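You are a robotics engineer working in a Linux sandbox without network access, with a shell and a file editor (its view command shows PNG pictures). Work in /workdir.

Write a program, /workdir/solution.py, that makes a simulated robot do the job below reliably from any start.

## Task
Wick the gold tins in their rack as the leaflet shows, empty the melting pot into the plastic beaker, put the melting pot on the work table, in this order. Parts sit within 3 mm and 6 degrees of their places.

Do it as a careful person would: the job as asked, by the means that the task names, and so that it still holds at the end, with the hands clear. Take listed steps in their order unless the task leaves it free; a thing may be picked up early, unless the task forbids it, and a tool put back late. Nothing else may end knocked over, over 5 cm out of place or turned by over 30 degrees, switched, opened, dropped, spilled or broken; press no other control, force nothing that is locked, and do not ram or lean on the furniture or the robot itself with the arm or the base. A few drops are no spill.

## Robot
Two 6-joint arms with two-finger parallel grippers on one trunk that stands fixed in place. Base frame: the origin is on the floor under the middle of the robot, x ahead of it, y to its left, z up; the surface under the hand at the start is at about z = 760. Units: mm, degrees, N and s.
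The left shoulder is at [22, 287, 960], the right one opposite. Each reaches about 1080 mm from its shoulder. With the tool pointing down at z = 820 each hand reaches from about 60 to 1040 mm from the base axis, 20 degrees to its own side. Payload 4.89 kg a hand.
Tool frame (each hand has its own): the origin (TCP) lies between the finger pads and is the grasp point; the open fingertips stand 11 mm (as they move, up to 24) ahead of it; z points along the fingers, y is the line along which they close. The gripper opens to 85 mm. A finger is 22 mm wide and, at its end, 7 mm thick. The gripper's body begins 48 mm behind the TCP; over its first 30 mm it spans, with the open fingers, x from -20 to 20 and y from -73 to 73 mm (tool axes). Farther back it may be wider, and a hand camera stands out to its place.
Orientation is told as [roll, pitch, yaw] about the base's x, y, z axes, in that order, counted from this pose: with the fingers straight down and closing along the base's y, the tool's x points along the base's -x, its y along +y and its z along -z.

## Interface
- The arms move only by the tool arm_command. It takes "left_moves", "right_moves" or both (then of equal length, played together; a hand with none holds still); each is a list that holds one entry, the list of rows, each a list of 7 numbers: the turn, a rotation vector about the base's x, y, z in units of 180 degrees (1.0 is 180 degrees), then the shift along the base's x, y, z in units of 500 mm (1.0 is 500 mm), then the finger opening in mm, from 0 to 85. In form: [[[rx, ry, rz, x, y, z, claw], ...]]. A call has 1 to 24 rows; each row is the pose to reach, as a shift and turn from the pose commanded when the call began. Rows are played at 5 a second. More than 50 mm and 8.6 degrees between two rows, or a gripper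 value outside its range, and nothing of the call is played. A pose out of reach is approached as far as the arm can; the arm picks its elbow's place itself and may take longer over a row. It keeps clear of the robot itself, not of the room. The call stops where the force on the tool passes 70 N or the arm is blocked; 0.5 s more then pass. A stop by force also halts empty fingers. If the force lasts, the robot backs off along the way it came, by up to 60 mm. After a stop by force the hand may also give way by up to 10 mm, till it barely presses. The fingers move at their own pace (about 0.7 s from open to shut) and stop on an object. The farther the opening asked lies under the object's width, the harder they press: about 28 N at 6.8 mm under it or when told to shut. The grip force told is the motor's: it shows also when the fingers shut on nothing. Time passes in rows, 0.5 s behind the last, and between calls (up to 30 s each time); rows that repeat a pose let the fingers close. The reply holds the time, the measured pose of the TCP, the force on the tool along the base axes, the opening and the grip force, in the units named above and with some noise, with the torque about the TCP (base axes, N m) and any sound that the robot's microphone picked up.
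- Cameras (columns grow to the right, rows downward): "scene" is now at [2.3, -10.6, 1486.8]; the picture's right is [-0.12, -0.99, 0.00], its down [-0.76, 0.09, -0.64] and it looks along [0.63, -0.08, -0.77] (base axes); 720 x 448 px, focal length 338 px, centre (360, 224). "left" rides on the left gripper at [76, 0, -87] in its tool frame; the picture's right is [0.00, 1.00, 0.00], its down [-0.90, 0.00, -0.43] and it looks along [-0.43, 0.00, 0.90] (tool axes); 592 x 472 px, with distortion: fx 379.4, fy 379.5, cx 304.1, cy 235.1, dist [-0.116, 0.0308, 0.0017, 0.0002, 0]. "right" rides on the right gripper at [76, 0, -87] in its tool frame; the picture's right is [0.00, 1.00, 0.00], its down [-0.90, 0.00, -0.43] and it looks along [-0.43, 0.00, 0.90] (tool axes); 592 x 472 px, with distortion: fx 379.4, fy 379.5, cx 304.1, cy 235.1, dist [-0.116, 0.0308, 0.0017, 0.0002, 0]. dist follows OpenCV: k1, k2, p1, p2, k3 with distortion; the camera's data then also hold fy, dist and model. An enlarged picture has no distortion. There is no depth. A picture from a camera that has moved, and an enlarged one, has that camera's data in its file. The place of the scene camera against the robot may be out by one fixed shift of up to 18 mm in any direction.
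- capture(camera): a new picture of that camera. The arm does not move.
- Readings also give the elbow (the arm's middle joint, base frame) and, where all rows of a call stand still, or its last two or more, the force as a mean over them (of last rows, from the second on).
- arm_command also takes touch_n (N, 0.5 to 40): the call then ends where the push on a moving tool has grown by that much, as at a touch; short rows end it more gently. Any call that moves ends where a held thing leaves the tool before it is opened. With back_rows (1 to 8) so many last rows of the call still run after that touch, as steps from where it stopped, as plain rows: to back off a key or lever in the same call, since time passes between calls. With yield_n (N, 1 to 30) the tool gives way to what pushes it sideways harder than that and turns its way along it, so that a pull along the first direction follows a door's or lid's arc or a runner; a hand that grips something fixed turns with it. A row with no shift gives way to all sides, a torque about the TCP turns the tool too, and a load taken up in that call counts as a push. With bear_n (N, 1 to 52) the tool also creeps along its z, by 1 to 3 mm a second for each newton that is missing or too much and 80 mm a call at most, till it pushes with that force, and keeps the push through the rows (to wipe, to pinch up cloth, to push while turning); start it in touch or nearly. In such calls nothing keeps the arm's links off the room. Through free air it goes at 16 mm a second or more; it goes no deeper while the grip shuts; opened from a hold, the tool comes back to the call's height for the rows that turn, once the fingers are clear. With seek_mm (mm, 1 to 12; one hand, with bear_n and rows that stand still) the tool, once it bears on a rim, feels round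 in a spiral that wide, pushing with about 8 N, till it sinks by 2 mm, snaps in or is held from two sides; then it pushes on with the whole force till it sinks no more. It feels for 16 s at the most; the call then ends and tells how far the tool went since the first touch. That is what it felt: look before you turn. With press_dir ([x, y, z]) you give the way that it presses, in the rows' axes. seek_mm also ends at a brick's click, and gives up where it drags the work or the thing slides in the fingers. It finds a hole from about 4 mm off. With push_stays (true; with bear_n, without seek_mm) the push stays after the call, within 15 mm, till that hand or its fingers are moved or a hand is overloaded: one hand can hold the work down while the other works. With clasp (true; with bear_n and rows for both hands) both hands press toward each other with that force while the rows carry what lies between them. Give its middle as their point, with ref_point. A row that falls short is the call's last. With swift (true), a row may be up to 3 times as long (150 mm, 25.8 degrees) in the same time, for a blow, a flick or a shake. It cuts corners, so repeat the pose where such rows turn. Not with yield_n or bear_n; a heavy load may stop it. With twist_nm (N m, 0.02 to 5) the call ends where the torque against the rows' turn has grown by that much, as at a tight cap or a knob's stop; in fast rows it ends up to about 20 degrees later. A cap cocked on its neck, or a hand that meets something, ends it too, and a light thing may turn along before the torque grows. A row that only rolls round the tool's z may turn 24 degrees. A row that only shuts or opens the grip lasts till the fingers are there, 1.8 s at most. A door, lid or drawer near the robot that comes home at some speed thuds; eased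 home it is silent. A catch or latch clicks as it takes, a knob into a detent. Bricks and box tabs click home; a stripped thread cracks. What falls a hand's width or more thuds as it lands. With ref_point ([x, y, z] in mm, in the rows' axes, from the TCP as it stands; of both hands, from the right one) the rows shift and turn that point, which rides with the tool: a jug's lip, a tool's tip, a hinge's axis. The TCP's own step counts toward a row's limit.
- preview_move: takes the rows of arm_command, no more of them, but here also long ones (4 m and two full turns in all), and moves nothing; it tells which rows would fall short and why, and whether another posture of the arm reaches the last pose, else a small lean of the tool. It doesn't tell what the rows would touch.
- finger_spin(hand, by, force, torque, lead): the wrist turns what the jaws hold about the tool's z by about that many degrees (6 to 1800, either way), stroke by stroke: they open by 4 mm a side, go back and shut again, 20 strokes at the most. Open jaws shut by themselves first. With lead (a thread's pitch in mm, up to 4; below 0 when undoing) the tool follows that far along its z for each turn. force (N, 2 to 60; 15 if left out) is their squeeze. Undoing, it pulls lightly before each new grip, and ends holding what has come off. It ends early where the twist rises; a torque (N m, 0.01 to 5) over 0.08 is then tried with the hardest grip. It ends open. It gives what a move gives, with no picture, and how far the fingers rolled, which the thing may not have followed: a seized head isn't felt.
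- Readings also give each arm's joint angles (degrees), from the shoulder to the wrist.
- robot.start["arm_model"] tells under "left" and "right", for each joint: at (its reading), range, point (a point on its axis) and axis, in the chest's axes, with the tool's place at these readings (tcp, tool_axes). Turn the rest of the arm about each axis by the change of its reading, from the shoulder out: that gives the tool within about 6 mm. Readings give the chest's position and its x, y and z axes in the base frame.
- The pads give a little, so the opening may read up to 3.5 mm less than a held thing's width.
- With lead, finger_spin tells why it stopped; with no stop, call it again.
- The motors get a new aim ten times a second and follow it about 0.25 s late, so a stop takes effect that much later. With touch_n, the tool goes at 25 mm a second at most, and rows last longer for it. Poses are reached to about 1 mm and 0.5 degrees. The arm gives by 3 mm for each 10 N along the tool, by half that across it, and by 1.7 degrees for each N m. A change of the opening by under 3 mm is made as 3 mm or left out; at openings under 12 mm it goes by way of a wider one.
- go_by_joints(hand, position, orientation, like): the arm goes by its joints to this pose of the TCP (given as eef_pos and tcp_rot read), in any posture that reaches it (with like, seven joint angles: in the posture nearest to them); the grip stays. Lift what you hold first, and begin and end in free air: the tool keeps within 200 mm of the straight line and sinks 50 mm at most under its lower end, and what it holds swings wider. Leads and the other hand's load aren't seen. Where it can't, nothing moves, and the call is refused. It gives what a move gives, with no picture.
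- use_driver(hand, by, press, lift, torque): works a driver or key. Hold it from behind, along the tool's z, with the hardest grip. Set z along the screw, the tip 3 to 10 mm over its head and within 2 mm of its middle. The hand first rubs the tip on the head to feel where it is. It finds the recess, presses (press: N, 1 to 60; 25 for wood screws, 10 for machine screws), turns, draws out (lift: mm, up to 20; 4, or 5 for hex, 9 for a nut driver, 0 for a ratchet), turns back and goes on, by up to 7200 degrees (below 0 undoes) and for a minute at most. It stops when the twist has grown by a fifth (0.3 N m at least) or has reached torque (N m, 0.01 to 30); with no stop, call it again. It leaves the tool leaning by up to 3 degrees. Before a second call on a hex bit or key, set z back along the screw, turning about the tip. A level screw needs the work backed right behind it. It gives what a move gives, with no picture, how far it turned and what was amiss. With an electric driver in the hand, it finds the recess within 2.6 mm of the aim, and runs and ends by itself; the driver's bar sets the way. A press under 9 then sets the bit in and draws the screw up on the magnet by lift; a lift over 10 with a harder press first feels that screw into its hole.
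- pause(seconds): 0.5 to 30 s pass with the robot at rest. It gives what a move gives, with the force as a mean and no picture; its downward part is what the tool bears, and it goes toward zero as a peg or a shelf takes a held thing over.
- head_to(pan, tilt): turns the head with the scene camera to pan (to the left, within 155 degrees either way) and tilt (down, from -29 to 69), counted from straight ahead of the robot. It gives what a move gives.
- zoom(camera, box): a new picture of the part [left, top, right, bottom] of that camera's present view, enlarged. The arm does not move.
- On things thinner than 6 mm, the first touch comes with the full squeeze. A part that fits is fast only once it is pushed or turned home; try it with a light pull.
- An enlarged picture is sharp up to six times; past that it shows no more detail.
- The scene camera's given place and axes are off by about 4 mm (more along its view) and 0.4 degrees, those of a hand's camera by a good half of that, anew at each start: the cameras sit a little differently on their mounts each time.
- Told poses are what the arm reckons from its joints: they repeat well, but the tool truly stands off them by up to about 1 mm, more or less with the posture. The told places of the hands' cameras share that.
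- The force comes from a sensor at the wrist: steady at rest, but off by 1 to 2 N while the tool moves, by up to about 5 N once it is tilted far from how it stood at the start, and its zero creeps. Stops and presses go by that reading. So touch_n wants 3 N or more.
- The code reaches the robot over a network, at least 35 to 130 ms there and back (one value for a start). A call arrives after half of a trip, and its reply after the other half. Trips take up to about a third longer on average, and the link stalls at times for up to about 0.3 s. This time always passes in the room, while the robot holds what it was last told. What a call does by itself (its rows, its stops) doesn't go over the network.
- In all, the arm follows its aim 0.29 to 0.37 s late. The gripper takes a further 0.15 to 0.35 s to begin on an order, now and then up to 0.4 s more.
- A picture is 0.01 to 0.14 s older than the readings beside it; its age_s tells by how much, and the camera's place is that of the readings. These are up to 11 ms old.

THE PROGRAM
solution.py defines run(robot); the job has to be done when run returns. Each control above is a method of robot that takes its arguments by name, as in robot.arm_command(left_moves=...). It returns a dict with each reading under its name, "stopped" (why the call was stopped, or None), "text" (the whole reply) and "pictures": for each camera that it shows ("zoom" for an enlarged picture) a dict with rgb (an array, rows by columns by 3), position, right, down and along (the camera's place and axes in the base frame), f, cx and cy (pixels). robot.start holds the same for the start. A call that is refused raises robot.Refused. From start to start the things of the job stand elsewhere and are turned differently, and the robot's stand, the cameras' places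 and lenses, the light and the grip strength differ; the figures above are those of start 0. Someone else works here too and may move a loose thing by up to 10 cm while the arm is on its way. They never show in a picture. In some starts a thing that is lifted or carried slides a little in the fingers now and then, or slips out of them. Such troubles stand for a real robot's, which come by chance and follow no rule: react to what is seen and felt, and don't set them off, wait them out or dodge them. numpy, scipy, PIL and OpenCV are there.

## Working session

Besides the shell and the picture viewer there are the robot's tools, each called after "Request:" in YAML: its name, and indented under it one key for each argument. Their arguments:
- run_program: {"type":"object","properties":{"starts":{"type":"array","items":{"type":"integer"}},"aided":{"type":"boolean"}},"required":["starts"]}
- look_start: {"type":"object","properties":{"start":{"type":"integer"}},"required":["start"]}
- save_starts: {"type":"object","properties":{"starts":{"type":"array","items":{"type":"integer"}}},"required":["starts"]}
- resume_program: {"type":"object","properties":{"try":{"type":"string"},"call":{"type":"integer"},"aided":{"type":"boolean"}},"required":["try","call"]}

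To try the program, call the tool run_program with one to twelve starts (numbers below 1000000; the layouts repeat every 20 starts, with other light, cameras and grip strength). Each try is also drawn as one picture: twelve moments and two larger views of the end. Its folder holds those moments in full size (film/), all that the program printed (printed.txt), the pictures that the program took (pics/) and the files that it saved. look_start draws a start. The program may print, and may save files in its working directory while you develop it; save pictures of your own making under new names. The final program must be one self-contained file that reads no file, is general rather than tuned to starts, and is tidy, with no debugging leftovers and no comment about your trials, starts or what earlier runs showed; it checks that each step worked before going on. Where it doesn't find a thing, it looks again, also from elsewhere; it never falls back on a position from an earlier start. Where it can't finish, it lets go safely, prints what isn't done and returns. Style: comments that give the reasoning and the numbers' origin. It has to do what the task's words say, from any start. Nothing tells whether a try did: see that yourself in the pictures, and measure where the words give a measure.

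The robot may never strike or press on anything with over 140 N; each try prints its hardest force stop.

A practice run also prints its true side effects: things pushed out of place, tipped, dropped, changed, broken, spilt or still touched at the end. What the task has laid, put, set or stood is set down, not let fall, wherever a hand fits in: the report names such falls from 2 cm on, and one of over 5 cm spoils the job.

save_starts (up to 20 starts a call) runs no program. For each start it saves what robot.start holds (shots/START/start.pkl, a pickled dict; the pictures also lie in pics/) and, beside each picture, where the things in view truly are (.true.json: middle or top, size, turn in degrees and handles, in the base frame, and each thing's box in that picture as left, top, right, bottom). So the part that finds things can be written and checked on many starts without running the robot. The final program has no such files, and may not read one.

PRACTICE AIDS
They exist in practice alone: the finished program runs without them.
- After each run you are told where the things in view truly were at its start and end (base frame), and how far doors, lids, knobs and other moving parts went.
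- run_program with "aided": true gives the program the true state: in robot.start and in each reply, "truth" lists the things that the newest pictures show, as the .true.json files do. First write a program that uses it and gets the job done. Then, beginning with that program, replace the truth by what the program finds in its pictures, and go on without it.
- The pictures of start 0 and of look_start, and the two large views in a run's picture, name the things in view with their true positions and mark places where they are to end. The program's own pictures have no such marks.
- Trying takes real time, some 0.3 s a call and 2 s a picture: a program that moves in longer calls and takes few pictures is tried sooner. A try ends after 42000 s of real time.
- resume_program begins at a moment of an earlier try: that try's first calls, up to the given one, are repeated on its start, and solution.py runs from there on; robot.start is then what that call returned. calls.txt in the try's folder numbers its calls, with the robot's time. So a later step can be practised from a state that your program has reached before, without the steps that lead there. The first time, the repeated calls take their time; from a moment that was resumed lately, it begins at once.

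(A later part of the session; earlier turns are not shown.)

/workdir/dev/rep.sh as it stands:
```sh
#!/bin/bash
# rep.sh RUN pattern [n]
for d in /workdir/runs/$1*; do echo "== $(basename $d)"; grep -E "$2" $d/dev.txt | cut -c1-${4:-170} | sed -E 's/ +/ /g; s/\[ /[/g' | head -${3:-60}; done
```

Request:
run_program:
  starts: [300,301,302,303,304,305,306,307,308,309]

```text
start 300: the program ran to its end; ended at 786 s after 422 calls; force stops 0; side effects: none; picture: runs/036_start300/film.png
truly, at the start (base frame, mm): wicking rack middle [471.0, -127.0, 790.0], turned 137.0 degrees; gold tealight tin middle [491.0, 116.0, 773.0], turned -90.0 degrees; gold tealight tin middle [512.0, 23.0, 773.0], turned -125.0 degrees; gold tealight tin middle [432.0, 132.0, 773.0], turned -157.0 degrees; gold tealight tin middle [419.0, 44.0, 773.0], turned -90.0 degrees; tabbed wick middle [540.0, -317.0, 780.0], turned -88.0 degrees; tabbed wick middle [359.0, -425.0, 780.0], turned -7.0 degrees; tabbed wick middle [362.0, -381.0, 780.0], turned 40.0 degrees; tabbed wick middle [360.0, -296.0, 780.0], turned 105.0 degrees; wick bar middle [455.0, -335.0, 779.0], turned -90.0 degrees; wick bar middle [505.0, -335.0, 779.0], turned -90.0 degrees; melting pot middle [760.0, 220.0, 864.0], turned -110.0 degrees; plastic beaker middle [740.0, 40.0, 816.0], turned 63.0 degrees; work table top [765.0, -423.0, 760.0], turned -90.0 degrees; wick board middle [450.0, -335.0, 767.0], turned -90.0 degrees
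truly, at the end (base frame, mm): wicking rack middle [471.0, -127.0, 790.0], turned 137.0 degrees; gold tealight tin middle [428.0, -128.0, 781.0], turned -105.0 degrees; gold tealight tin middle [472.0, -170.0, 781.0], turned -125.0 degrees; gold tealight tin middle [469.0, -83.0, 781.0], turned 146.0 degrees; gold tealight tin middle [515.0, -125.0, 781.0], turned -90.0 degrees; tabbed wick middle [469.0, -83.0, 793.0], turned -88.0 degrees; tabbed wick middle [473.0, -170.0, 793.0], turned -7.0 degrees; tabbed wick middle [427.0, -128.0, 793.0], turned 40.0 degrees; tabbed wick middle [515.0, -125.0, 793.0], turned 105.0 degrees; wick bar middle [492.0, -104.0, 800.0], turned -42.0 degrees; wick bar middle [450.0, -149.0, 800.0], turned -43.0 degrees; melting pot middle [642.0, -184.0, 792.0], turned -160.0 degrees; plastic beaker middle [740.0, 40.0, 816.0], turned 63.0 degrees; work table top [765.0, -423.0, 760.0], turned -90.0 degrees; wicking leaflet middle [526.0, -664.0, 893.0], turned -81.0 degrees; empty tealight tin middle [749.0, 478.0, 870.0], turned -107.0 degrees
truly, parts that move: power strip switch turns from -12 (shut) to 12 (open) degrees: 12 at the start, 12 to 12 on the way, 12 at the end; heat dial turns from 0 (shut) to 180 (open) degrees: 0 at the start, 0 to 0 on the way, 0 at the end
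The tins are wicked, the wax is in the beaker and the melting pot stands on the table.

start 301: the program ran to its end; ended at 724 s after 394 calls; force stops 0; side effects: none; picture: runs/036_start301/film.png
truly, at the start (base frame, mm): wicking rack middle [647.0, 95.0, 790.0], turned 89.0 degrees; gold tealight tin middle [611.0, 324.0, 773.0], turned -95.0 degrees; gold tealight tin middle [605.0, 252.0, 773.0], turned -95.0 degrees; gold tealight tin middle [538.0, 313.0, 773.0], turned -79.0 degrees; gold tealight tin middle [525.0, 251.0, 773.0], turned -136.0 degrees; tabbed wick middle [461.0, -204.0, 780.0], turned 43.0 degrees; tabbed wick middle [517.0, -111.0, 784.0], turned -88.0 degrees; tabbed wick middle [462.0, -66.0, 780.0], turned -107.0 degrees; tabbed wick middle [461.0, -127.0, 780.0], turned -45.0 degrees; wick bar middle [578.0, -131.0, 779.0], turned -88.0 degrees; wick bar middle [628.0, -129.0, 779.0], turned -88.0 degrees; melting pot middle [882.0, 424.0, 864.0], turned -109.0 degrees; plastic beaker middle [794.0, 249.0, 816.0], turned 132.0 degrees; work table top [865.0, -223.0, 760.0], turned -90.0 degrees; tin board middle [572.0, 291.0, 764.0], turned -95.0 degrees
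truly, at the end (base frame, mm): wicking rack middle [647.0, 95.0, 790.0], turned 89.0 degrees; gold tealight tin middle [679.0, 126.0, 781.0], turned -79.0 degrees; gold tealight tin middle [677.0, 64.0, 781.0], turned -49.0 degrees; gold tealight tin middle [617.0, 127.0, 781.0], turned -93.0 degrees; gold tealight tin middle [615.0, 65.0, 781.0], turned -150.0 degrees; tabbed wick middle [615.0, 65.0, 793.0], turned 43.0 degrees; tabbed wick middle [677.0, 63.0, 793.0], turned -106.0 degrees; wick bar middle [615.0, 96.0, 800.0], turned -91.0 degrees; wick bar middle [678.0, 94.0, 800.0], turned -91.0 degrees; melting pot middle [717.0, -44.0, 792.0], turned -75.0 degrees; plastic beaker middle [794.0, 249.0, 816.0], turned 132.0 degrees; work table top [865.0, -223.0, 760.0], turned -90.0 degrees; wicking leaflet middle [603.0, -475.0, 893.0], turned -85.0 degrees
truly, parts that move: power strip switch turns from -12 (shut) to 12 (open) degrees: 12 at the start, 12 to 12 on the way, 12 at the end; heat dial turns from 0 (shut) to 180 (open) degrees: 0 at the start, 0 to 0 on the way, 0 at the end
The tins are wicked, the wax is in the beaker and the melting pot stands on the table.

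start 302: the program ran to its end; ended at 697 s after 357 calls; force stops 0; side effects: none; picture: runs/036_start302/film.png
truly, at the start (base frame, mm): wicking rack middle [457.0, -124.0, 790.0], turned -77.0 degrees; gold tealight tin middle [482.0, 117.0, 773.0], turned -7.0 degrees; gold tealight tin middle [484.0, 30.0, 773.0], turned -35.0 degrees; gold tealight tin middle [403.0, 113.0, 773.0], turned -93.0 degrees; gold tealight tin middle [400.0, 41.0, 773.0], turned -93.0 degrees; tabbed wick middle [360.0, -401.0, 780.0], turned -155.0 degrees; tabbed wick middle [361.0, -346.0, 780.0], turned 150.0 degrees; tabbed wick middle [541.0, -310.0, 780.0], turned 57.0 degrees; tabbed wick middle [541.0, -419.0, 780.0], turned -138.0 degrees; wick bar middle [455.0, -335.0, 779.0], turned -90.0 degrees; wick bar middle [505.0, -335.0, 779.0], turned -90.0 degrees; melting pot middle [793.0, 225.0, 864.0], turned -103.0 degrees; plastic beaker middle [602.0, 47.0, 805.0], turned -24.0 degrees; work table top [765.0, -423.0, 760.0], turned -90.0 degrees; wick board middle [450.0, -335.0, 767.0], turned -90.0 degrees
truly, at the end (base frame, mm): wicking rack middle [457.0, -124.0, 790.0], turned -77.0 degrees; gold tealight tin middle [480.0, -86.0, 781.0], turned -7.0 degrees; gold tealight tin middle [434.0, -161.0, 781.0], turned -80.0 degrees; gold tealight tin middle [420.0, -100.0, 781.0], turned -79.0 degrees; gold tealight tin middle [493.0, -148.0, 781.0], turned 14.0 degrees; tabbed wick middle [493.0, -147.0, 793.0], turned -155.0 degrees; tabbed wick middle [479.0, -86.0, 793.0], turned 150.0 degrees; tabbed wick middle [420.0, -101.0, 793.0], turned 57.0 degrees; tabbed wick middle [433.0, -160.0, 793.0], turned -138.0 degrees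; wick bar middle [487.0, -117.0, 800.0], turned -77.0 degrees; wick bar middle [426.0, -130.0, 800.0], turned -77.0 degrees; melting pot middle [626.0, -192.0, 792.0], turned -141.0 degrees; plastic beaker middle [602.0, 47.0, 805.0], turned -24.0 degrees; work table top [765.0, -423.0, 760.0], turned -90.0 degrees; empty tealight tin middle [749.0, 478.0, 870.0], turned -107.0 degrees; wicking leaflet middle [551.0, -673.0, 893.0], turned -95.0 degrees
truly, parts that move: power strip switch turns from -12 (shut) to 12 (open) degrees: 12 at the start, 12 to 12 on the way, 12 at the end
The tins are wicked, the wax is in the beaker and the melting pot stands on the table.

start 303: the program ran to its end; ended at 668 s after 361 calls; force stops 0; side effects: none; picture: runs/036_start303/film.png
truly, at the start (base frame, mm): wicking rack middle [443.0, -15.0, 790.0], turned -89.0 degrees; gold tealight tin middle [443.0, 227.0, 773.0], turned -85.0 degrees; gold tealight tin middle [449.0, 155.0, 773.0], turned -85.0 degrees; gold tealight tin middle [372.0, 221.0, 773.0], turned -85.0 degrees; gold tealight tin middle [359.0, 156.0, 773.0], turned 22.0 degrees; tabbed wick middle [310.0, -272.0, 780.0], turned 96.0 degrees; tabbed wick middle [360.0, -251.0, 784.0], turned -89.0 degrees; tabbed wick middle [361.0, -295.0, 784.0], turned -89.0 degrees; wick bar middle [420.0, -228.0, 779.0], turned -89.0 degrees; wick bar middle [470.0, -228.0, 779.0], turned -89.0 degrees; melting pot middle [750.0, 332.0, 864.0], turned -100.0 degrees; plastic beaker middle [590.0, 139.0, 805.0], turned -131.0 degrees; work table top [715.0, -323.0, 760.0], turned -90.0 degrees
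truly, at the end (base frame, mm): wicking rack middle [443.0, -15.0, 790.0], turned -89.0 degrees; gold tealight tin middle [412.0, 15.0, 781.0], turned -101.0 degrees; gold tealight tin middle [413.0, -47.0, 781.0], turned -145.0 degrees; gold tealight tin middle [474.0, 16.0, 781.0], turned 20.0 degrees; gold tealight tin middle [475.0, -45.0, 781.0], turned 44.0 degrees; tabbed wick middle [475.0, -46.0, 793.0], turned 96.0 degrees; tabbed wick middle [473.0, 17.0, 794.0], turned -89.0 degrees; wick bar middle [474.0, -15.0, 800.0], turned -89.0 degrees; wick bar middle [412.0, -15.0, 800.0], turned -90.0 degrees; melting pot middle [555.0, -143.0, 792.0], turned -70.0 degrees; plastic beaker middle [590.0, 139.0, 805.0], turned -131.0 degrees; work table top [715.0, -323.0, 760.0], turned -90.0 degrees; wicking leaflet middle [441.0, -580.0, 893.0], turned -93.0 degrees; power strip switch middle [568.0, 443.0, 790.0], turned to 12.0 degrees (shut -12.0, open 12.0); empty tealight tin middle [699.0, 578.0, 870.0], turned -107.0 degrees; empty tealight tin middle [725.0, 506.0, 868.0], turned -93.0 degrees
truly, parts that move: power strip switch turns from -12 (shut) to 12 (open) degrees: 12 at the start, 12 to 12 on the way, 12 at the end; heat dial turns from 0 (shut) to 180 (open) degrees: 0 at the start, 0 to 0 on the way, 0 at the end
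The tins are wicked, the wax is in the beaker and the melting pot stands on the table.

start 304: the program ran to its end; ended at 666 s after 362 calls; force stops 0; side effects: none; picture: runs/036_start304/film.png
truly, at the start (base frame, mm): wicking rack middle [606.0, -53.0, 790.0], turned 13.0 degrees; gold tealight tin middle [596.0, 174.0, 773.0], turned -98.0 degrees; gold tealight tin middle [590.0, 117.0, 773.0], turned 67.0 degrees; gold tealight tin middle [525.0, 184.0, 773.0], turned -98.0 degrees; gold tealight tin middle [507.0, 123.0, 773.0], turned 129.0 degrees; tabbed wick middle [457.0, -176.0, 780.0], turned -158.0 degrees; tabbed wick middle [459.0, -235.0, 780.0], turned -1.0 degrees; tabbed wick middle [644.0, -156.0, 780.0], turned 9.0 degrees; tabbed wick middle [456.0, -290.0, 780.0], turned -114.0 degrees; wick bar middle [555.0, -235.0, 779.0], turned -90.0 degrees; wick bar middle [605.0, -235.0, 779.0], turned -90.0 degrees; melting pot middle [876.0, 326.0, 864.0], turned -106.0 degrees; plastic beaker middle [733.0, 152.0, 805.0], turned 167.0 degrees; work table top [865.0, -322.0, 760.0], turned -90.0 degrees; wick board middle [550.0, -235.0, 767.0], turned -90.0 degrees; tin board middle [556.0, 143.0, 764.0], turned -98.0 degrees
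truly, at the end (base frame, mm): wicking rack middle [606.0, -53.0, 790.0], turned 13.0 degrees; gold tealight tin middle [569.0, -30.0, 781.0], turned -143.0 degrees; gold tealight tin middle [642.0, -76.0, 781.0], turned 67.0 degrees; gold tealight tin middle [630.0, -16.0, 781.0], turned -99.0 degrees; gold tealight tin middle [583.0, -90.0, 781.0], turned 115.0 degrees; tabbed wick middle [629.0, -16.0, 793.0], turned -158.0 degrees; tabbed wick middle [643.0, -76.0, 793.0], turned -1.0 degrees; tabbed wick middle [568.0, -29.0, 793.0], turned 9.0 degrees; tabbed wick middle [582.0, -90.0, 793.0], turned -114.0 degrees; wick bar middle [613.0, -83.0, 800.0], turned 13.0 degrees; wick bar middle [600.0, -23.0, 800.0], turned 13.0 degrees; melting pot middle [660.0, -252.0, 792.0], turned -100.0 degrees; plastic beaker middle [733.0, 152.0, 805.0], turned 167.0 degrees; work table top [865.0, -322.0, 760.0], turned -90.0 degrees; wicking leaflet middle [573.0, -568.0, 893.0], turned -98.0 degrees
truly, parts that move: power strip switch turns from -12 (shut) to 12 (open) degrees: 12 at the start, 12 to 12 on the way, 12 at the end
The tins are wicked, the wax is in the beaker and the melting pot stands on the table.

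start 305: the program ran to its end; ended at 686 s after 387 calls; force stops 0; side effects: none; picture: runs/036_start305/film.png
truly, at the start (base frame, mm): wicking rack middle [404.0, 29.0, 790.0], turned 48.0 degrees; gold tealight tin middle [443.0, 273.0, 773.0], turned -88.0 degrees; gold tealight tin middle [445.0, 201.0, 773.0], turned -88.0 degrees; gold tealight tin middle [351.0, 274.0, 773.0], turned -61.0 degrees; gold tealight tin middle [373.0, 199.0, 773.0], turned -88.0 degrees; tabbed wick middle [488.0, -174.0, 780.0], turned 11.0 degrees; wick bar middle [405.0, -185.0, 779.0], turned -90.0 degrees; wick bar middle [455.0, -185.0, 779.0], turned -90.0 degrees; melting pot middle [713.0, 373.0, 864.0], turned -110.0 degrees; plastic beaker middle [528.0, 195.0, 805.0], turned 103.0 degrees; work table top [715.0, -273.0, 760.0], turned -90.0 degrees; wick board middle [400.0, -185.0, 767.0], turned -90.0 degrees; fringed coaster middle [668.0, -184.0, 762.0], turned -90.0 degrees; tin board middle [408.0, 236.0, 764.0], turned -88.0 degrees; wicking leaflet middle [523.0, -532.0, 893.0], turned -90.0 degrees; glass votive candle middle [781.0, -232.0, 786.0], turned -48.0 degrees
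truly, at the end (base frame, mm): wicking rack middle [404.0, 29.0, 790.0], turned 48.0 degrees; gold tealight tin middle [448.0, 32.0, 781.0], turned -104.0 degrees; gold tealight tin middle [360.0, 27.0, 781.0], turned -178.0 degrees; gold tealight tin middle [402.0, 72.0, 781.0], turned -75.0 degrees; gold tealight tin middle [406.0, -15.0, 781.0], turned -89.0 degrees; tabbed wick middle [448.0, 31.0, 793.0], turned -90.0 degrees; wick bar middle [381.0, 50.0, 800.0], turned 48.0 degrees; wick bar middle [427.0, 8.0, 800.0], turned -132.0 degrees; melting pot middle [565.0, -82.0, 792.0], turned -80.0 degrees; plastic beaker middle [528.0, 195.0, 805.0], turned 103.0 degrees; work table top [715.0, -273.0, 760.0], turned -90.0 degrees; wicking leaflet middle [523.0, -532.0, 893.0], turned -90.0 degrees; power strip switch middle [552.0, 513.0, 790.0], turned to 12.0 degrees (shut -12.0, open 12.0); empty tealight tin middle [725.0, 556.0, 868.0], turned -93.0 degrees; hot plate plug middle [633.0, 512.0, 790.0], turned -91.0 degrees; empty tealight tin middle [699.0, 628.0, 870.0], turned -107.0 degrees
truly, parts that move: power strip switch turns from -12 (shut) to 12 (open) degrees: 12 at the start, 12 to 12 on the way, 12 at the end; heat dial turns from 0 (shut) to 180 (open) degrees: 0 at the start, 0 to 0 on the way, 0 at the end
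The tins are wicked, the wax is in the beaker and the melting pot stands on the table.

start 306: the program ran to its end; ended at 701 s after 369 calls; force stops 0; side effects: none; picture: runs/036_start306/film.png
truly, at the start (base frame, mm): wicking rack middle [440.0, -134.0, 790.0], turned -173.0 degrees; gold tealight tin middle [449.0, 68.0, 773.0], turned 180.0 degrees; gold tealight tin middle [440.0, 1.0, 773.0], turned 19.0 degrees; gold tealight tin middle [370.0, 104.0, 773.0], turned -129.0 degrees; gold tealight tin middle [376.0, 0.0, 773.0], turned -169.0 degrees; tabbed wick middle [354.0, -439.0, 780.0], turned -154.0 degrees; tabbed wick middle [371.0, -260.0, 784.0], turned 43.0 degrees; tabbed wick middle [307.0, -236.0, 780.0], turned 7.0 degrees; tabbed wick middle [371.0, -392.0, 784.0], turned -90.0 degrees; wick bar middle [431.0, -327.0, 779.0], turned -90.0 degrees; wick bar middle [481.0, -327.0, 779.0], turned -90.0 degrees; melting pot middle [732.0, 224.0, 864.0], turned -109.0 degrees; plastic beaker middle [614.0, 31.0, 810.0], turned 43.0 degrees; work table top [715.0, -423.0, 760.0], turned -90.0 degrees; tin board middle [415.0, 54.0, 764.0], turned -80.0 degrees; heat dial middle [736.0, 149.0, 782.0], turned to 0.0 degrees (shut 0.0, open 180.0)
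truly, at the end (base frame, mm): wicking rack middle [440.0, -134.0, 790.0], turned -173.0 degrees; gold tealight tin middle [467.0, -100.0, 781.0], turned 162.0 degrees; gold tealight tin middle [413.0, -168.0, 781.0], turned 18.0 degrees; gold tealight tin middle [406.0, -107.0, 781.0], turned -129.0 degrees; gold tealight tin middle [475.0, -160.0, 781.0], turned -168.0 degrees; tabbed wick middle [413.0, -168.0, 793.0], turned -154.0 degrees; tabbed wick middle [467.0, -99.0, 793.0], turned 43.0 degrees; tabbed wick middle [475.0, -161.0, 793.0], turned 7.0 degrees; tabbed wick middle [406.0, -107.0, 793.0], turned -90.0 degrees; wick bar middle [437.0, -103.0, 800.0], turned 7.0 degrees; wick bar middle [444.0, -164.0, 800.0], turned 7.0 degrees; melting pot middle [616.0, -220.0, 790.0], turned -85.0 degrees; plastic beaker middle [614.0, 31.0, 810.0], turned 43.0 degrees; work table top [715.0, -423.0, 760.0], turned -90.0 degrees; empty tealight tin middle [699.0, 478.0, 870.0], turned -107.0 degrees; empty tealight tin middle [700.0, 446.0, 855.0], turned -90.0 degrees
truly, parts that move: heat dial turns from 0 (shut) to 180 (open) degrees: 0 at the start, 0 to 0 on the way, 0 at the end; power strip switch turns from -12 (shut) to 12 (open) degrees: 12 at the start, 12 to 12 on the way, 12 at the end
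The tins are wicked, the wax is in the beaker and the melting pot stands on the table.

start 307: the program ran to its end; ended at 690 s after 365 calls; force stops 0; side effects: none; picture: runs/036_start307/film.png
truly, at the start (base frame, mm): wicking rack middle [577.0, 39.0, 790.0], turned -86.0 degrees; gold tealight tin middle [511.0, 260.0, 773.0], turned -90.0 degrees; gold tealight tin middle [511.0, 188.0, 773.0], turned -90.0 degrees; gold tealight tin middle [439.0, 261.0, 773.0], turned -90.0 degrees; gold tealight tin middle [428.0, 202.0, 773.0], turned 88.0 degrees; tabbed wick middle [445.0, -119.0, 784.0], turned -90.0 degrees; tabbed wick middle [588.0, -158.0, 780.0], turned 18.0 degrees; tabbed wick middle [445.0, -207.0, 784.0], turned -90.0 degrees; tabbed wick middle [460.0, -83.0, 780.0], turned 103.0 degrees; wick bar middle [505.0, -185.0, 779.0], turned -90.0 degrees; wick bar middle [555.0, -185.0, 779.0], turned -90.0 degrees; melting pot middle [819.0, 370.0, 864.0], turned -110.0 degrees; plastic beaker middle [742.0, 174.0, 816.0], turned 115.0 degrees; work table top [815.0, -272.0, 760.0], turned -90.0 degrees; tin board middle [475.0, 225.0, 764.0], turned -90.0 degrees; power strip switch middle [658.0, 511.0, 790.0], turned to 12.0 degrees (shut -12.0, open 12.0)
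truly, at the end (base frame, mm): wicking rack middle [577.0, 39.0, 790.0], turned -86.0 degrees; gold tealight tin middle [606.0, 72.0, 781.0], turned -90.0 degrees; gold tealight tin middle [609.0, 10.0, 781.0], turned -45.0 degrees; gold tealight tin middle [544.0, 68.0, 781.0], turned -17.0 degrees; gold tealight tin middle [548.0, 5.0, 781.0], turned 0.0 degrees; tabbed wick middle [610.0, 10.0, 793.0], turned 18.0 degrees; tabbed wick middle [548.0, 6.0, 793.0], turned -90.0 degrees; wick bar middle [546.0, 37.0, 800.0], turned -86.0 degrees; wick bar middle [608.0, 41.0, 800.0], turned -86.0 degrees; melting pot middle [610.0, -113.0, 792.0], turned -90.0 degrees; plastic beaker middle [742.0, 174.0, 816.0], turned 115.0 degrees; work table top [815.0, -272.0, 760.0], turned -90.0 degrees; wicking leaflet middle [584.0, -506.0, 893.0], turned -92.0 degrees; power strip switch middle [658.0, 511.0, 790.0], turned to 12.0 degrees (shut -12.0, open 12.0)
truly, parts that move: power strip switch turns from -12 (shut) to 12 (open) degrees: 12 at the start, 12 to 12 on the way, 12 at the end; heat dial turns from 0 (shut) to 180 (open) degrees: 0 at the start, 0 to 0 on the way, 0 at the end
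The tins are wicked, the wax is in the beaker and the melting pot stands on the table.

start 308: the program ran to its end; ended at 646 s after 359 calls; force stops 0; side effects: none; picture: runs/036_start308/film.png
truly, at the start (base frame, mm): wicking rack middle [469.0, -72.0, 790.0], turned -73.0 degrees; gold tealight tin middle [454.0, 167.0, 773.0], turned -86.0 degrees; gold tealight tin middle [459.0, 96.0, 773.0], turned -86.0 degrees; gold tealight tin middle [382.0, 162.0, 773.0], turned -86.0 degrees; gold tealight tin middle [387.0, 91.0, 773.0], turned -86.0 degrees; tabbed wick middle [493.0, -258.0, 780.0], turned -48.0 degrees; tabbed wick middle [345.0, -263.0, 784.0], turned -90.0 degrees; tabbed wick middle [312.0, -363.0, 780.0], turned 20.0 degrees; wick bar middle [405.0, -285.0, 779.0], turned -90.0 degrees; wick bar middle [455.0, -285.0, 779.0], turned -90.0 degrees; melting pot middle [731.0, 275.0, 864.0], turned -104.0 degrees; plastic beaker middle [688.0, 100.0, 816.0], turned -118.0 degrees; work table top [715.0, -372.0, 760.0], turned -90.0 degrees; glass votive candle middle [767.0, -437.0, 786.0], turned -82.0 degrees; wicking leaflet middle [508.0, -624.0, 893.0], turned -89.0 degrees; glass votive candle middle [774.0, -384.0, 786.0], turned -56.0 degrees
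truly, at the end (base frame, mm): wicking rack middle [469.0, -72.0, 790.0], turned -73.0 degrees; gold tealight tin middle [431.0, -51.0, 781.0], turned -100.0 degrees; gold tealight tin middle [449.0, -111.0, 781.0], turned -134.0 degrees; gold tealight tin middle [490.0, -33.0, 781.0], turned -74.0 degrees; gold tealight tin middle [508.0, -93.0, 781.0], turned -85.0 degrees; tabbed wick middle [490.0, -33.0, 793.0], turned -48.0 degrees; tabbed wick middle [508.0, -92.0, 793.0], turned -90.0 degrees; tabbed wick middle [448.0, -110.0, 793.0], turned -164.0 degrees; tabbed wick middle [431.0, -51.0, 793.0], turned 20.0 degrees; wick bar middle [439.0, -81.0, 800.0], turned -73.0 degrees; wick bar middle [498.0, -62.0, 800.0], turned -73.0 degrees; melting pot middle [508.0, -223.0, 792.0], turned -100.0 degrees; plastic beaker middle [688.0, 100.0, 816.0], turned -118.0 degrees; work table top [715.0, -372.0, 760.0], turned -90.0 degrees; wicking leaflet middle [508.0, -624.0, 893.0], turned -89.0 degrees; empty tealight tin middle [699.0, 528.0, 870.0], turned -107.0 degrees
truly, parts that move: power strip switch turns from -12 (shut) to 12 (open) degrees: 12 at the start, 12 to 12 on the way, 12 at the end; heat dial turns from 0 (shut) to 180 (open) degrees: 0 at the start, 0 to 0 on the way, 0 at the end
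The tins are wicked, the wax is in the beaker and the melting pot stands on the table.

start 309: the program ran to its end; ended at 651 s after 351 calls; force stops 0; side effects: none; picture: runs/036_start309/film.png
truly, at the start (base frame, mm): wicking rack middle [601.0, -120.0, 790.0], turned -95.0 degrees; gold tealight tin middle [537.0, 119.0, 773.0], turned -93.0 degrees; gold tealight tin middle [533.0, 47.0, 773.0], turned -93.0 degrees; gold tealight tin middle [465.0, 123.0, 773.0], turned -93.0 degrees; gold tealight tin middle [461.0, 51.0, 773.0], turned -93.0 degrees; tabbed wick middle [591.0, -337.0, 780.0], turned -126.0 degrees; tabbed wick middle [445.0, -313.0, 784.0], turned -90.0 degrees; tabbed wick middle [406.0, -337.0, 780.0], turned 84.0 degrees; tabbed wick middle [410.0, -418.0, 780.0], turned 27.0 degrees; wick bar middle [505.0, -335.0, 779.0], turned -90.0 degrees; wick bar middle [555.0, -335.0, 779.0], turned -90.0 degrees; melting pot middle [840.0, 220.0, 864.0], turned -101.0 degrees; plastic beaker middle [635.0, 44.0, 805.0], turned -78.0 degrees; work table top [815.0, -423.0, 760.0], turned -90.0 degrees; tin board middle [499.0, 85.0, 764.0], turned -93.0 degrees; wick board middle [500.0, -335.0, 767.0], turned -90.0 degrees
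truly, at the end (base frame, mm): wicking rack middle [601.0, -120.0, 790.0], turned -95.0 degrees; gold tealight tin middle [633.0, -92.0, 781.0], turned -48.0 degrees; gold tealight tin middle [628.0, -153.0, 781.0], turned -48.0 degrees; gold tealight tin middle [573.0, -85.0, 781.0], turned -92.0 degrees; gold tealight tin middle [567.0, -147.0, 781.0], turned -92.0 degrees; tabbed wick middle [573.0, -86.0, 793.0], turned -126.0 degrees; tabbed wick middle [634.0, -92.0, 793.0], turned -90.0 degrees; tabbed wick middle [628.0, -153.0, 793.0], turned 84.0 degrees; tabbed wick middle [567.0, -147.0, 793.0], turned 27.0 degrees; wick bar middle [570.0, -117.0, 800.0], turned -95.0 degrees; wick bar middle [632.0, -122.0, 800.0], turned -95.0 degrees; melting pot middle [608.0, -284.0, 792.0], turned -100.0 degrees; plastic beaker middle [635.0, 44.0, 805.0], turned -78.0 degrees; work table top [815.0, -423.0, 760.0], turned -90.0 degrees; wick board middle [500.0, -335.0, 767.0], turned -90.0 degrees; wicking leaflet middle [625.0, -678.0, 893.0], turned -90.0 degrees
truly, parts that move: power strip switch turns from -12 (shut) to 12 (open) degrees: 12 at the start, 12 to 12 on the way, 12 at the end
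The tins are wicked, the wax is in the beaker and the melting pot stands on the table.
```

```bash
cd /workdir; dev/rep.sh 036 "(lost|doubt|STOP| aside|Stopped|wax|held|lower|twist|pot )" 30 150 | grep -v measure_held
```

```text
== 036_start300
13 t51 find_pot POT_OUTLINE [804.77 202.08 894.51] d [-0.04 0.45 0. ] rot [0. 0. 0.3] s0.57
 call 92 lost there is no tin between the fingers [431.5 132. 865.8]
 call 219 t416 STOP stopped in row 7 (right hand): the held thing left the tool; the commanded pose is now the measured one
 call 219 lost the right hand lost its load [358.6 -425.1 876.5]
 call 269 t506 STOP stopped in row 8 (right hand): the held thing left the tool; the commanded pose is now the measured one
 call 269 lost the right hand lost its load [455.3 -335.8 868.9]
425 t671 fit_pot POT_OUTLINE [805.51 203.53 894.51] d [0.74 -0.05 0. ] rot [0. 0. 0.7] s0.72
 call 375 pot grip 33.5 33.0 [0.61387056 -0.26164468 0.24793561] 0.7198275862068966
 call 378 pot held [46.4 1.1 98.6] [180.6 66.5 -0. ] 0.8644859813084113 33.5
 call 383 pot held [46.3 1.1 98.5] [180.2 66.5 0. ] 0.822429906542056 33.5
 call 388 pot held [46.1 1. 98.7] [180.7 66.6 -0.3] 0.8177570093457944 33.5
 call 398 pot held [42.1 0.2 102.5] [179.8 69.1 -0.6] 0.6682242990654206 33.2
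 call 399 wax rise 0.1392705887556076 0.10662995278835297
 call 408 pot held [42.4 -0.3 103.3] [180.3 68.6 -0.8] 0.780373831775701 33.2
 call 414 lower 0 False 1.4 [619.7 -121.5 821.2] [-0.5 0.9 -1.5]
 call 416 lower -3 False 2.6 [619.5 -121.6 818.5] [-1.1 1.7 -0.3]
508 t781 fit_pot POT_OUTLINE [658.23 -228.17 824.13] d [-0.8 1.64 1.62] rot [-0.2 -0.2 0.2] s0.71
 call 421 pot stands 0.7067510548523207 0.2293717667800266
 call 421 The tins are wicked, the wax is in the beaker and the melting pot stands on the table.
== 036_start301
13 t50 find_pot POT_OUTLINE [925.97 406.25 894.99] d [0.28 0.06 0. ] rot [0. 0. 0.1] s0.62
 call 170 t325 STOP stopped in row 6 (right hand): the held thing left the tool; the commanded pose is now the measured one
 call 170 lost the right hand lost its load [459.6 -126.1 872.4]
 call 243 t447 STOP stopped in row 5 (right hand): the held thing left the tool; the commanded pose is now the measured one
 call 243 lost the right hand lost its load [650.7 -23.3 863. ]
360 t612 fit_pot POT_OUTLINE [925.8 409.01 894.99] d [-0.17 -0.25 0. ] rot [0. 0. 0.3] s0.84
 call 349 pot grip 33.3 43.1 [-0.11827957 -0.19027859 -0.02797174] 0.8362068965517241
 call 352 pot held [45.7 0.4 101. ] [180.3 67.7 -0. ] 0.8691588785046729 33.3
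 call 357 pot held [45.6 0.3 101.1] [179.9 67.6 0.1] 0.8317757009345794 33.3
 call 362 pot held [45.5 0.4 101.1] [180.2 67.7 -0.2] 0.8364485981308412 33.3
 call 372 pot held [45.4 0.2 101.6] [179.7 67.4 0.1] 0.7476635514018691 33.3
 call 373 wax rise 0.1387702226638794 0.13262268900871277
 call 380 pot held [45.4 0.2 101.4] [179.6 67.6 0. ] 0.8271028037383178 33.3
 call 386 lower 0 False 2.5 [653.9 -59.8 819.8] [0.3 1.5 1.5]
443 t720 fit_pot POT_OUTLINE [762.46 -29.9 822.58] d [0.12 -0.38 -0.41] rot [-0.3 -0.6 -0.1] s0.71
 call 393 pot stands 0.7144970414201184 0.6834367086458065
 call 393 The tins are wicked, the wax is in the beaker and the melting pot stands on the table.
== 036_start302
18 t52 find_pot POT_OUTLINE [839.76 214.93 894.84] d [0.64 1.56 0. ] rot [0. 0. 0.5] s0.63
303 t572 fit_pot POT_OUTLINE [840.2 214.56 894.84] d [0.44 -0.38 0. ] rot [0. 0. -0.3] s0.65
 call 312 pot grip 33.6 24.6 [0.63006399 0.40634491 0.21344971] 0.6495726495726496
 call 315 pot held [46.5 1.5 98.6] [180.7 66.7 -0.2] 0.8785046728971962 33.6
 call 321 pot held [46.5 1.5 98.2] [180.6 66.7 0. ] 0.8598130841121495 33.6
 call 326 pot held [46.4 1.5 98.5] [180.7 66.8 -0.1] 0.9065420560747663 33.6
 call 336 pot held [46.5 1.4 98.3] [180.7 66.7 -0. ] 0.822429906542056 33.6
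 call 337 wax rise 0.14020490646362305 0.06560163199901581
 call 344 pot held [46.3 1.4 98.9] [180.6 66.7 -0.1] 0.9252336448598131 33.6
 call 351 lower 0 False 2.6 [585. -142.5 821.1] [2.2 1.5 -0.5]
386 t692 fit_pot POT_OUTLINE [656.33 -228.35 824.48] d [-0.29 0.16 1.64] rot [-0.3 -0.2 -0.4] s0.66
 call 356 pot stands 0.658051689860835 0.3592028490181245
 call 356 The tins are wicked, the wax is in the beaker and the melting pot stands on the table.
== 036_start303
30 t51 find_pot POT_OUTLINE [797.84 322.57 895.26] d [1.12 0.85 0. ] rot [0. 0. 0.4] s0.55
308 t546 fit_pot POT_OUTLINE [797.22 323.25 895.26] d [-0.63 0.68 0. ] rot [0. 0. 0.] s0.71
 call 314 pot grip 33.7 44.4 [-0.02800455 0.37463322 -0.39840479] 0.7117903930131004
 call 317 pot held [46.3 0.3 99.5] [180.1 67.3 0.3] 0.7616822429906542 33.7
 call 322 pot held [46.2 0.5 99.3] [179.4 67.1 0.5] 0.8084112149532711 33.7
 call 327 pot held [46. 0.3 99.5] [179.9 67.3 0.3] 0.8317757009345794 33.7
 call 337 pot held [46.1 0.4 99.4] [179.3 67.1 0.5] 0.7710280373831776 33.7
 call 338 wax rise 0.11921049654483795 0.04964427649974823
 call 345 pot held [45.9 0.3 100.1] [179.6 66.9 0.4] 0.8084112149532711 33.7
 call 351 lower 0 False 0.9 [493.3 -165. 820.3] [2.3 -3.5 0.8]
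 call 353 lower -3 False 2.5 [493.1 -165.4 817.9] [1.6 -3.4 2.4]
391 t664 fit_pot POT_OUTLINE [600.5 -126.77 823.67] d [-0.77 -0.47 0.41] rot [-0. -1.1 -0. ] s0.67
 call 360 pot stands 0.6685878962536023 1.0960770597211942
 call 360 The tins are wicked, the wax is in the beaker and the melting pot stands on the table.
== 036_start304
24 t50 find_pot POT_OUTLINE [922.54 310.97 895.1 ] d [0.79 -0.13 0. ] rot [0. 0. 0.2] s0.63
 call 28 lost the fingers met something on their way to a tin [590.1 117.8 865.9]
323 t544 fit_pot POT_OUTLINE [922.55 313.65 895.1 ] d [0.01 -0.32 0. ] rot [0. 0. 0.5] s0.70
 call 315 pot grip 33.6 27.6 [0.09429018 -0.57472445 -0.24010905] 0.7030567685589519
 call 318 pot held [44.5 0.4 100.4] [179.9 67.7 -0.1] 0.8504672897196262 33.6
 call 323 pot held [44.5 0.5 99.9] [180. 67.9 -0.1] 0.8411214953271028 33.6
 call 328 pot held [44.3 0.3 100.3] [180.2 67.9 -0.2] 0.8785046728971962 33.6
 call 338 pot held [44.4 0.4 99.9] [179.9 67.9 -0.1] 0.8037383177570093 33.6
 call 339 wax rise 0.1257934495806694 0.06312353163957596
 call 346 pot held [44.2 0.3 100.5] [180.2 67.8 -0.2] 0.8317757009345794 33.6
 call 352 lower 0 False -0.1 [597.6 -240.8 820.2] [1.1 0.9 -1.3]
 call 354 lower -3 False 3.6 [596.7 -241. 818.7] [-0.2 1.6 2.4]
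406 t661 fit_pot POT_OUTLINE [708.28 -259.7 822.82] d [0.33 0.42 -0.27] rot [-0.9 -0.7 0.4] s0.65
 call 361 pot stands 0.6468885672937771 1.1687648016098013
 call 361 The tins are wicked, the wax is in the beaker and the melting pot stands on the table.
== 036_start305
19 t50 find_pot POT_OUTLINE [759.86 355.78 894.96] d [-0.04 -0.19 0. ] rot [0. 0. -0.4] s0.53
279 t542 fit_pot POT_OUTLINE [760.03 356.75 894.96] d [0.17 -0.53 0. ] rot [0. 0. 0.5] s0.57
 call 316 pot grip 33.7 40.9 [0.05548786 0.23072137 0.00060803] 0.5732758620689655
 call 319 pot held [49.3 1.8 97.9] [180.8 65. 0.6] 0.8878504672897196 33.7
 call 333 pot held [45. 0.1 103.1] [180.1 67.6 0.5] 0.9299065420560748 33.1
 call 338 pot held [45. 0. 102.8] [180.4 67.8 0.6] 0.8177570093457944 33.1
 call 348 pot held [45. 0.1 103.2] [180.1 67.5 0.5] 0.9299065420560748 33.1
 call 349 wax rise 0.17427018284797668 0.052921146154403687
 call 358 pot held [44.8 0.1 103.1] [179.6 67.4 0.7] 0.8317757009345794 33.1
 call 371 pot held [39.9 -0.2 110.6] [180.2 70.6 2.6] 0.6728971962616822 32.4
 call 377 lower 0 False 0.3 [493.9 -95.5 822. ] [0.4 2.3 0.1]
 call 379 lower -3 False 3.9 [492.9 -96.4 820.1] [-1.5 2.1 3.7]
378 t682 fit_pot POT_OUTLINE [613.15 -74.69 823.9 ] d [-0.9 -0.67 0.94] rot [-0.1 -2. -0. ] s0.59
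 call 386 pot stands 0.5875706214689266 2.05063858076434
 call 386 The tins are wicked, the wax is in the beaker and the melting pot stands on the table.
== 036_start306
30 t52 find_pot POT_OUTLINE [776.88 207.24 895.21] d [0.85 -1.07 0. ] rot [0. 0. -0.1] s0.62
 call 71 lost there is no tin between the fingers [448.1 68.8 865.6]
310 t578 fit_pot POT_OUTLINE [776.17 207.98 895.21] d [-0.71 0.74 0. ] rot [0. 0. 0.6] s0.71
 call 318 pot grip 33.4 41.4 [0.13101583 -0.20459541 -0.049326 ] 0.70995670995671
 call 321 pot held [44.2 -0.4 100.4] [179.7 67.9 0.3] 0.8504672897196262 33.4
 call 326 pot held [44.1 -0.3 99.9] [179.5 67.8 0.3] 0.822429906542056 33.4
 call 331 pot held [43.9 -0.4 100. ] [179.6 68.2 0.1] 0.7897196261682243 33.4
 call 341 pot held [43.8 -0.1 100.3] [179.7 67.9 0.3] 0.7523364485981309 33.4
 call 342 wax rise 0.1753450185060501 0.04931153357028961
 call 349 pot held [42.2 -0.1 101.2] [179.8 69.7 0.1] 0.705607476635514 33.4
 call 355 lower 0 False 0.3 [548. -223.9 818.5] [0.7 0.2 -1.2]
 call 357 lower -3 False -0.4 [547.7 -224. 815.2] [1.4 0.6 -1.9]
 call 359 lower -6 False -0.6 [548.3 -223.7 812.3] [0.9 1. -2.1]
 call 361 lower -9 False 1.3 [547.8 -223.8 809.8] [-0.2 0.7 -0.2]
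393 t696 fit_pot POT_OUTLINE [659.57 -217.6 822.83] d [-1.21 -1.15 -0.38] rot [0.4 -2.7 -0.3] s0.53
 call 368 pot stands 0.5314787701317716 2.698047879657032
 call 368 The tins are wicked, the wax is in the beaker and the melting pot stands on the table.
== 036_start307
30 t51 find_pot POT_OUTLINE [863.95 353.17 894.88] d [0.35 -0.27 0. ] rot [0. 0. -0.3] s0.63
 call 92 lost there is no tin between the fingers [439.3 260.6 866.5]
326 t575 fit_pot POT_OUTLINE [864.28 353.87 894.88] d [0.33 0.7 0. ] rot [0. 0. 0.] s0.71
 call 320 pot grip 33.5 33.3 [-0.09293159 -0.0730753 -0.12288344] 0.7136752136752137
 call 323 pot held [43.8 -0.1 101.9] [180. 68.4 -0.5] 0.8084112149532711 33.2
 call 328 pot held [43.7 -0. 102. ] [179.3 68.2 -0.4] 0.8271028037383178 33.2
 call 333 pot held [43.5 -0.1 102.2] [179.6 68.3 -0.7] 0.8504672897196262 33.2
 call 343 pot held [41.4 -0.2 105.6] [179.8 69.1 -3.3] 0.7102803738317757 32.8
 call 344 wax rise 0.07943855226039886 0.11463703215122223
 call 351 pot held [41.4 -0.1 105.5] [179.8 69.2 -3.4] 0.7710280373831776 32.8
 call 357 lower 0 False 2.7 [542.2 -113.1 821.6] [-3.2 -0.1 5.3]
409 t686 fit_pot POT_OUTLINE [658.14 -112.35 823.19] d [0.28 -0.2 0.31] rot [-0.9 -0.8 -0.1] s0.70
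 call 364 pot stands 0.7039187227866474 1.161593030081557
 call 364 The tins are wicked, the wax is in the beaker and the melting pot stands on the table.
== 036_start308
18 t51 find_pot POT_OUTLINE [777.68 261.61 894.64] d [-0.07 1.07 0. ] rot [0. 0. 0.5] s0.60
278 t528 fit_pot POT_OUTLINE [778.83 262.56 894.64] d [-0.34 0.96 0. ] rot [0. 0. 0.2] s0.75
 call 303 pot grip 33.5 32.9 [0.50416617 -0.10353648 -0.18715502] 0.7521367521367521
 call 306 pot held [46.3 -0.4 98.9] [179.9 67. -0.1] 0.8878504672897196 33.5
 call 311 pot held [46.3 -0.3 98.7] [179.8 67. 0. ] 0.8878504672897196 33.5
 call 316 pot held [46.2 -0.3 98.6] [180. 67.2 -0.1] 0.8785046728971962 33.5
 call 326 pot held [46.3 -0.3 98.8] [180. 66.9 -0.1] 0.8598130841121495 33.5
 call 327 wax rise 0.111042320728302 0.1038355827331543
 call 345 pot held [46.2 -0.3 98.8] [179.2 66.9 -0.1] 0.8271028037383178 33.5
 call 351 lower 0 False 2.1 [446.7 -211.8 819.3] [0.8 -0.5 -1.2]
361 t641 fit_pot POT_OUTLINE [556.22 -231.26 823.76] d [-0.64 0.49 1.12] rot [-1.2 -0.2 -0.1] s0.69
 call 358 pot stands 0.6891495601173021 1.2507887575480858
 call 358 The tins are wicked, the wax is in the beaker and the melting pot stands on the table.
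== 036_start309
19 t52 find_pot POT_OUTLINE [887.09 211.54 895.34] d [0.21 0.14 0. ] rot [0. 0. 0.1] s0.60
286 t528 fit_pot POT_OUTLINE [886.18 211.36 895.34] d [0.6 -0.18 0. ] rot [0. 0. -0.1] s0.66
 call 303 pot grip 33.2 36.7 [0.44332704 -0.11088314 0.6216624 ] 0.6566523605150214
 call 306 pot held [44.6 0.9 100.7] [180.5 67.6 -0. ] 0.8691588785046729 33.2
 call 312 pot held [44.6 0.9 100.4] [180.5 67.6 0.1] 0.8457943925233645 33.2
 call 317 pot held [44.5 0.8 100.5] [180.5 67.6 0. ] 0.8504672897196262 33.2
 call 327 pot held [44.5 0.8 100.4] [180.4 67.6 0.1] 0.794392523364486 33.2
 call 328 wax rise 0.17628488689661026 0.056805528700351715
 call 335 pot held [44.4 0.8 100.4] [180.4 67.6 -0.1] 0.8130841121495327 33.2
 call 341 lower 0 False 1.4 [543.3 -272.8 821. ] [1.3 0.5 0.7]
 call 343 lower -3 False 4.3 [542.6 -272.9 818.6] [-0.5 0.9 3.6]
369 t646 fit_pot POT_OUTLINE [655.47 -292.47 822.93] d [0.02 0.54 -0.41] rot [-1.3 -0.9 0.4] s0.64
 call 350 pot stands 0.644793152639087 1.5480474550281345
 call 350 The tins are wicked, the wax is in the beaker and the melting pot stands on the table.
```

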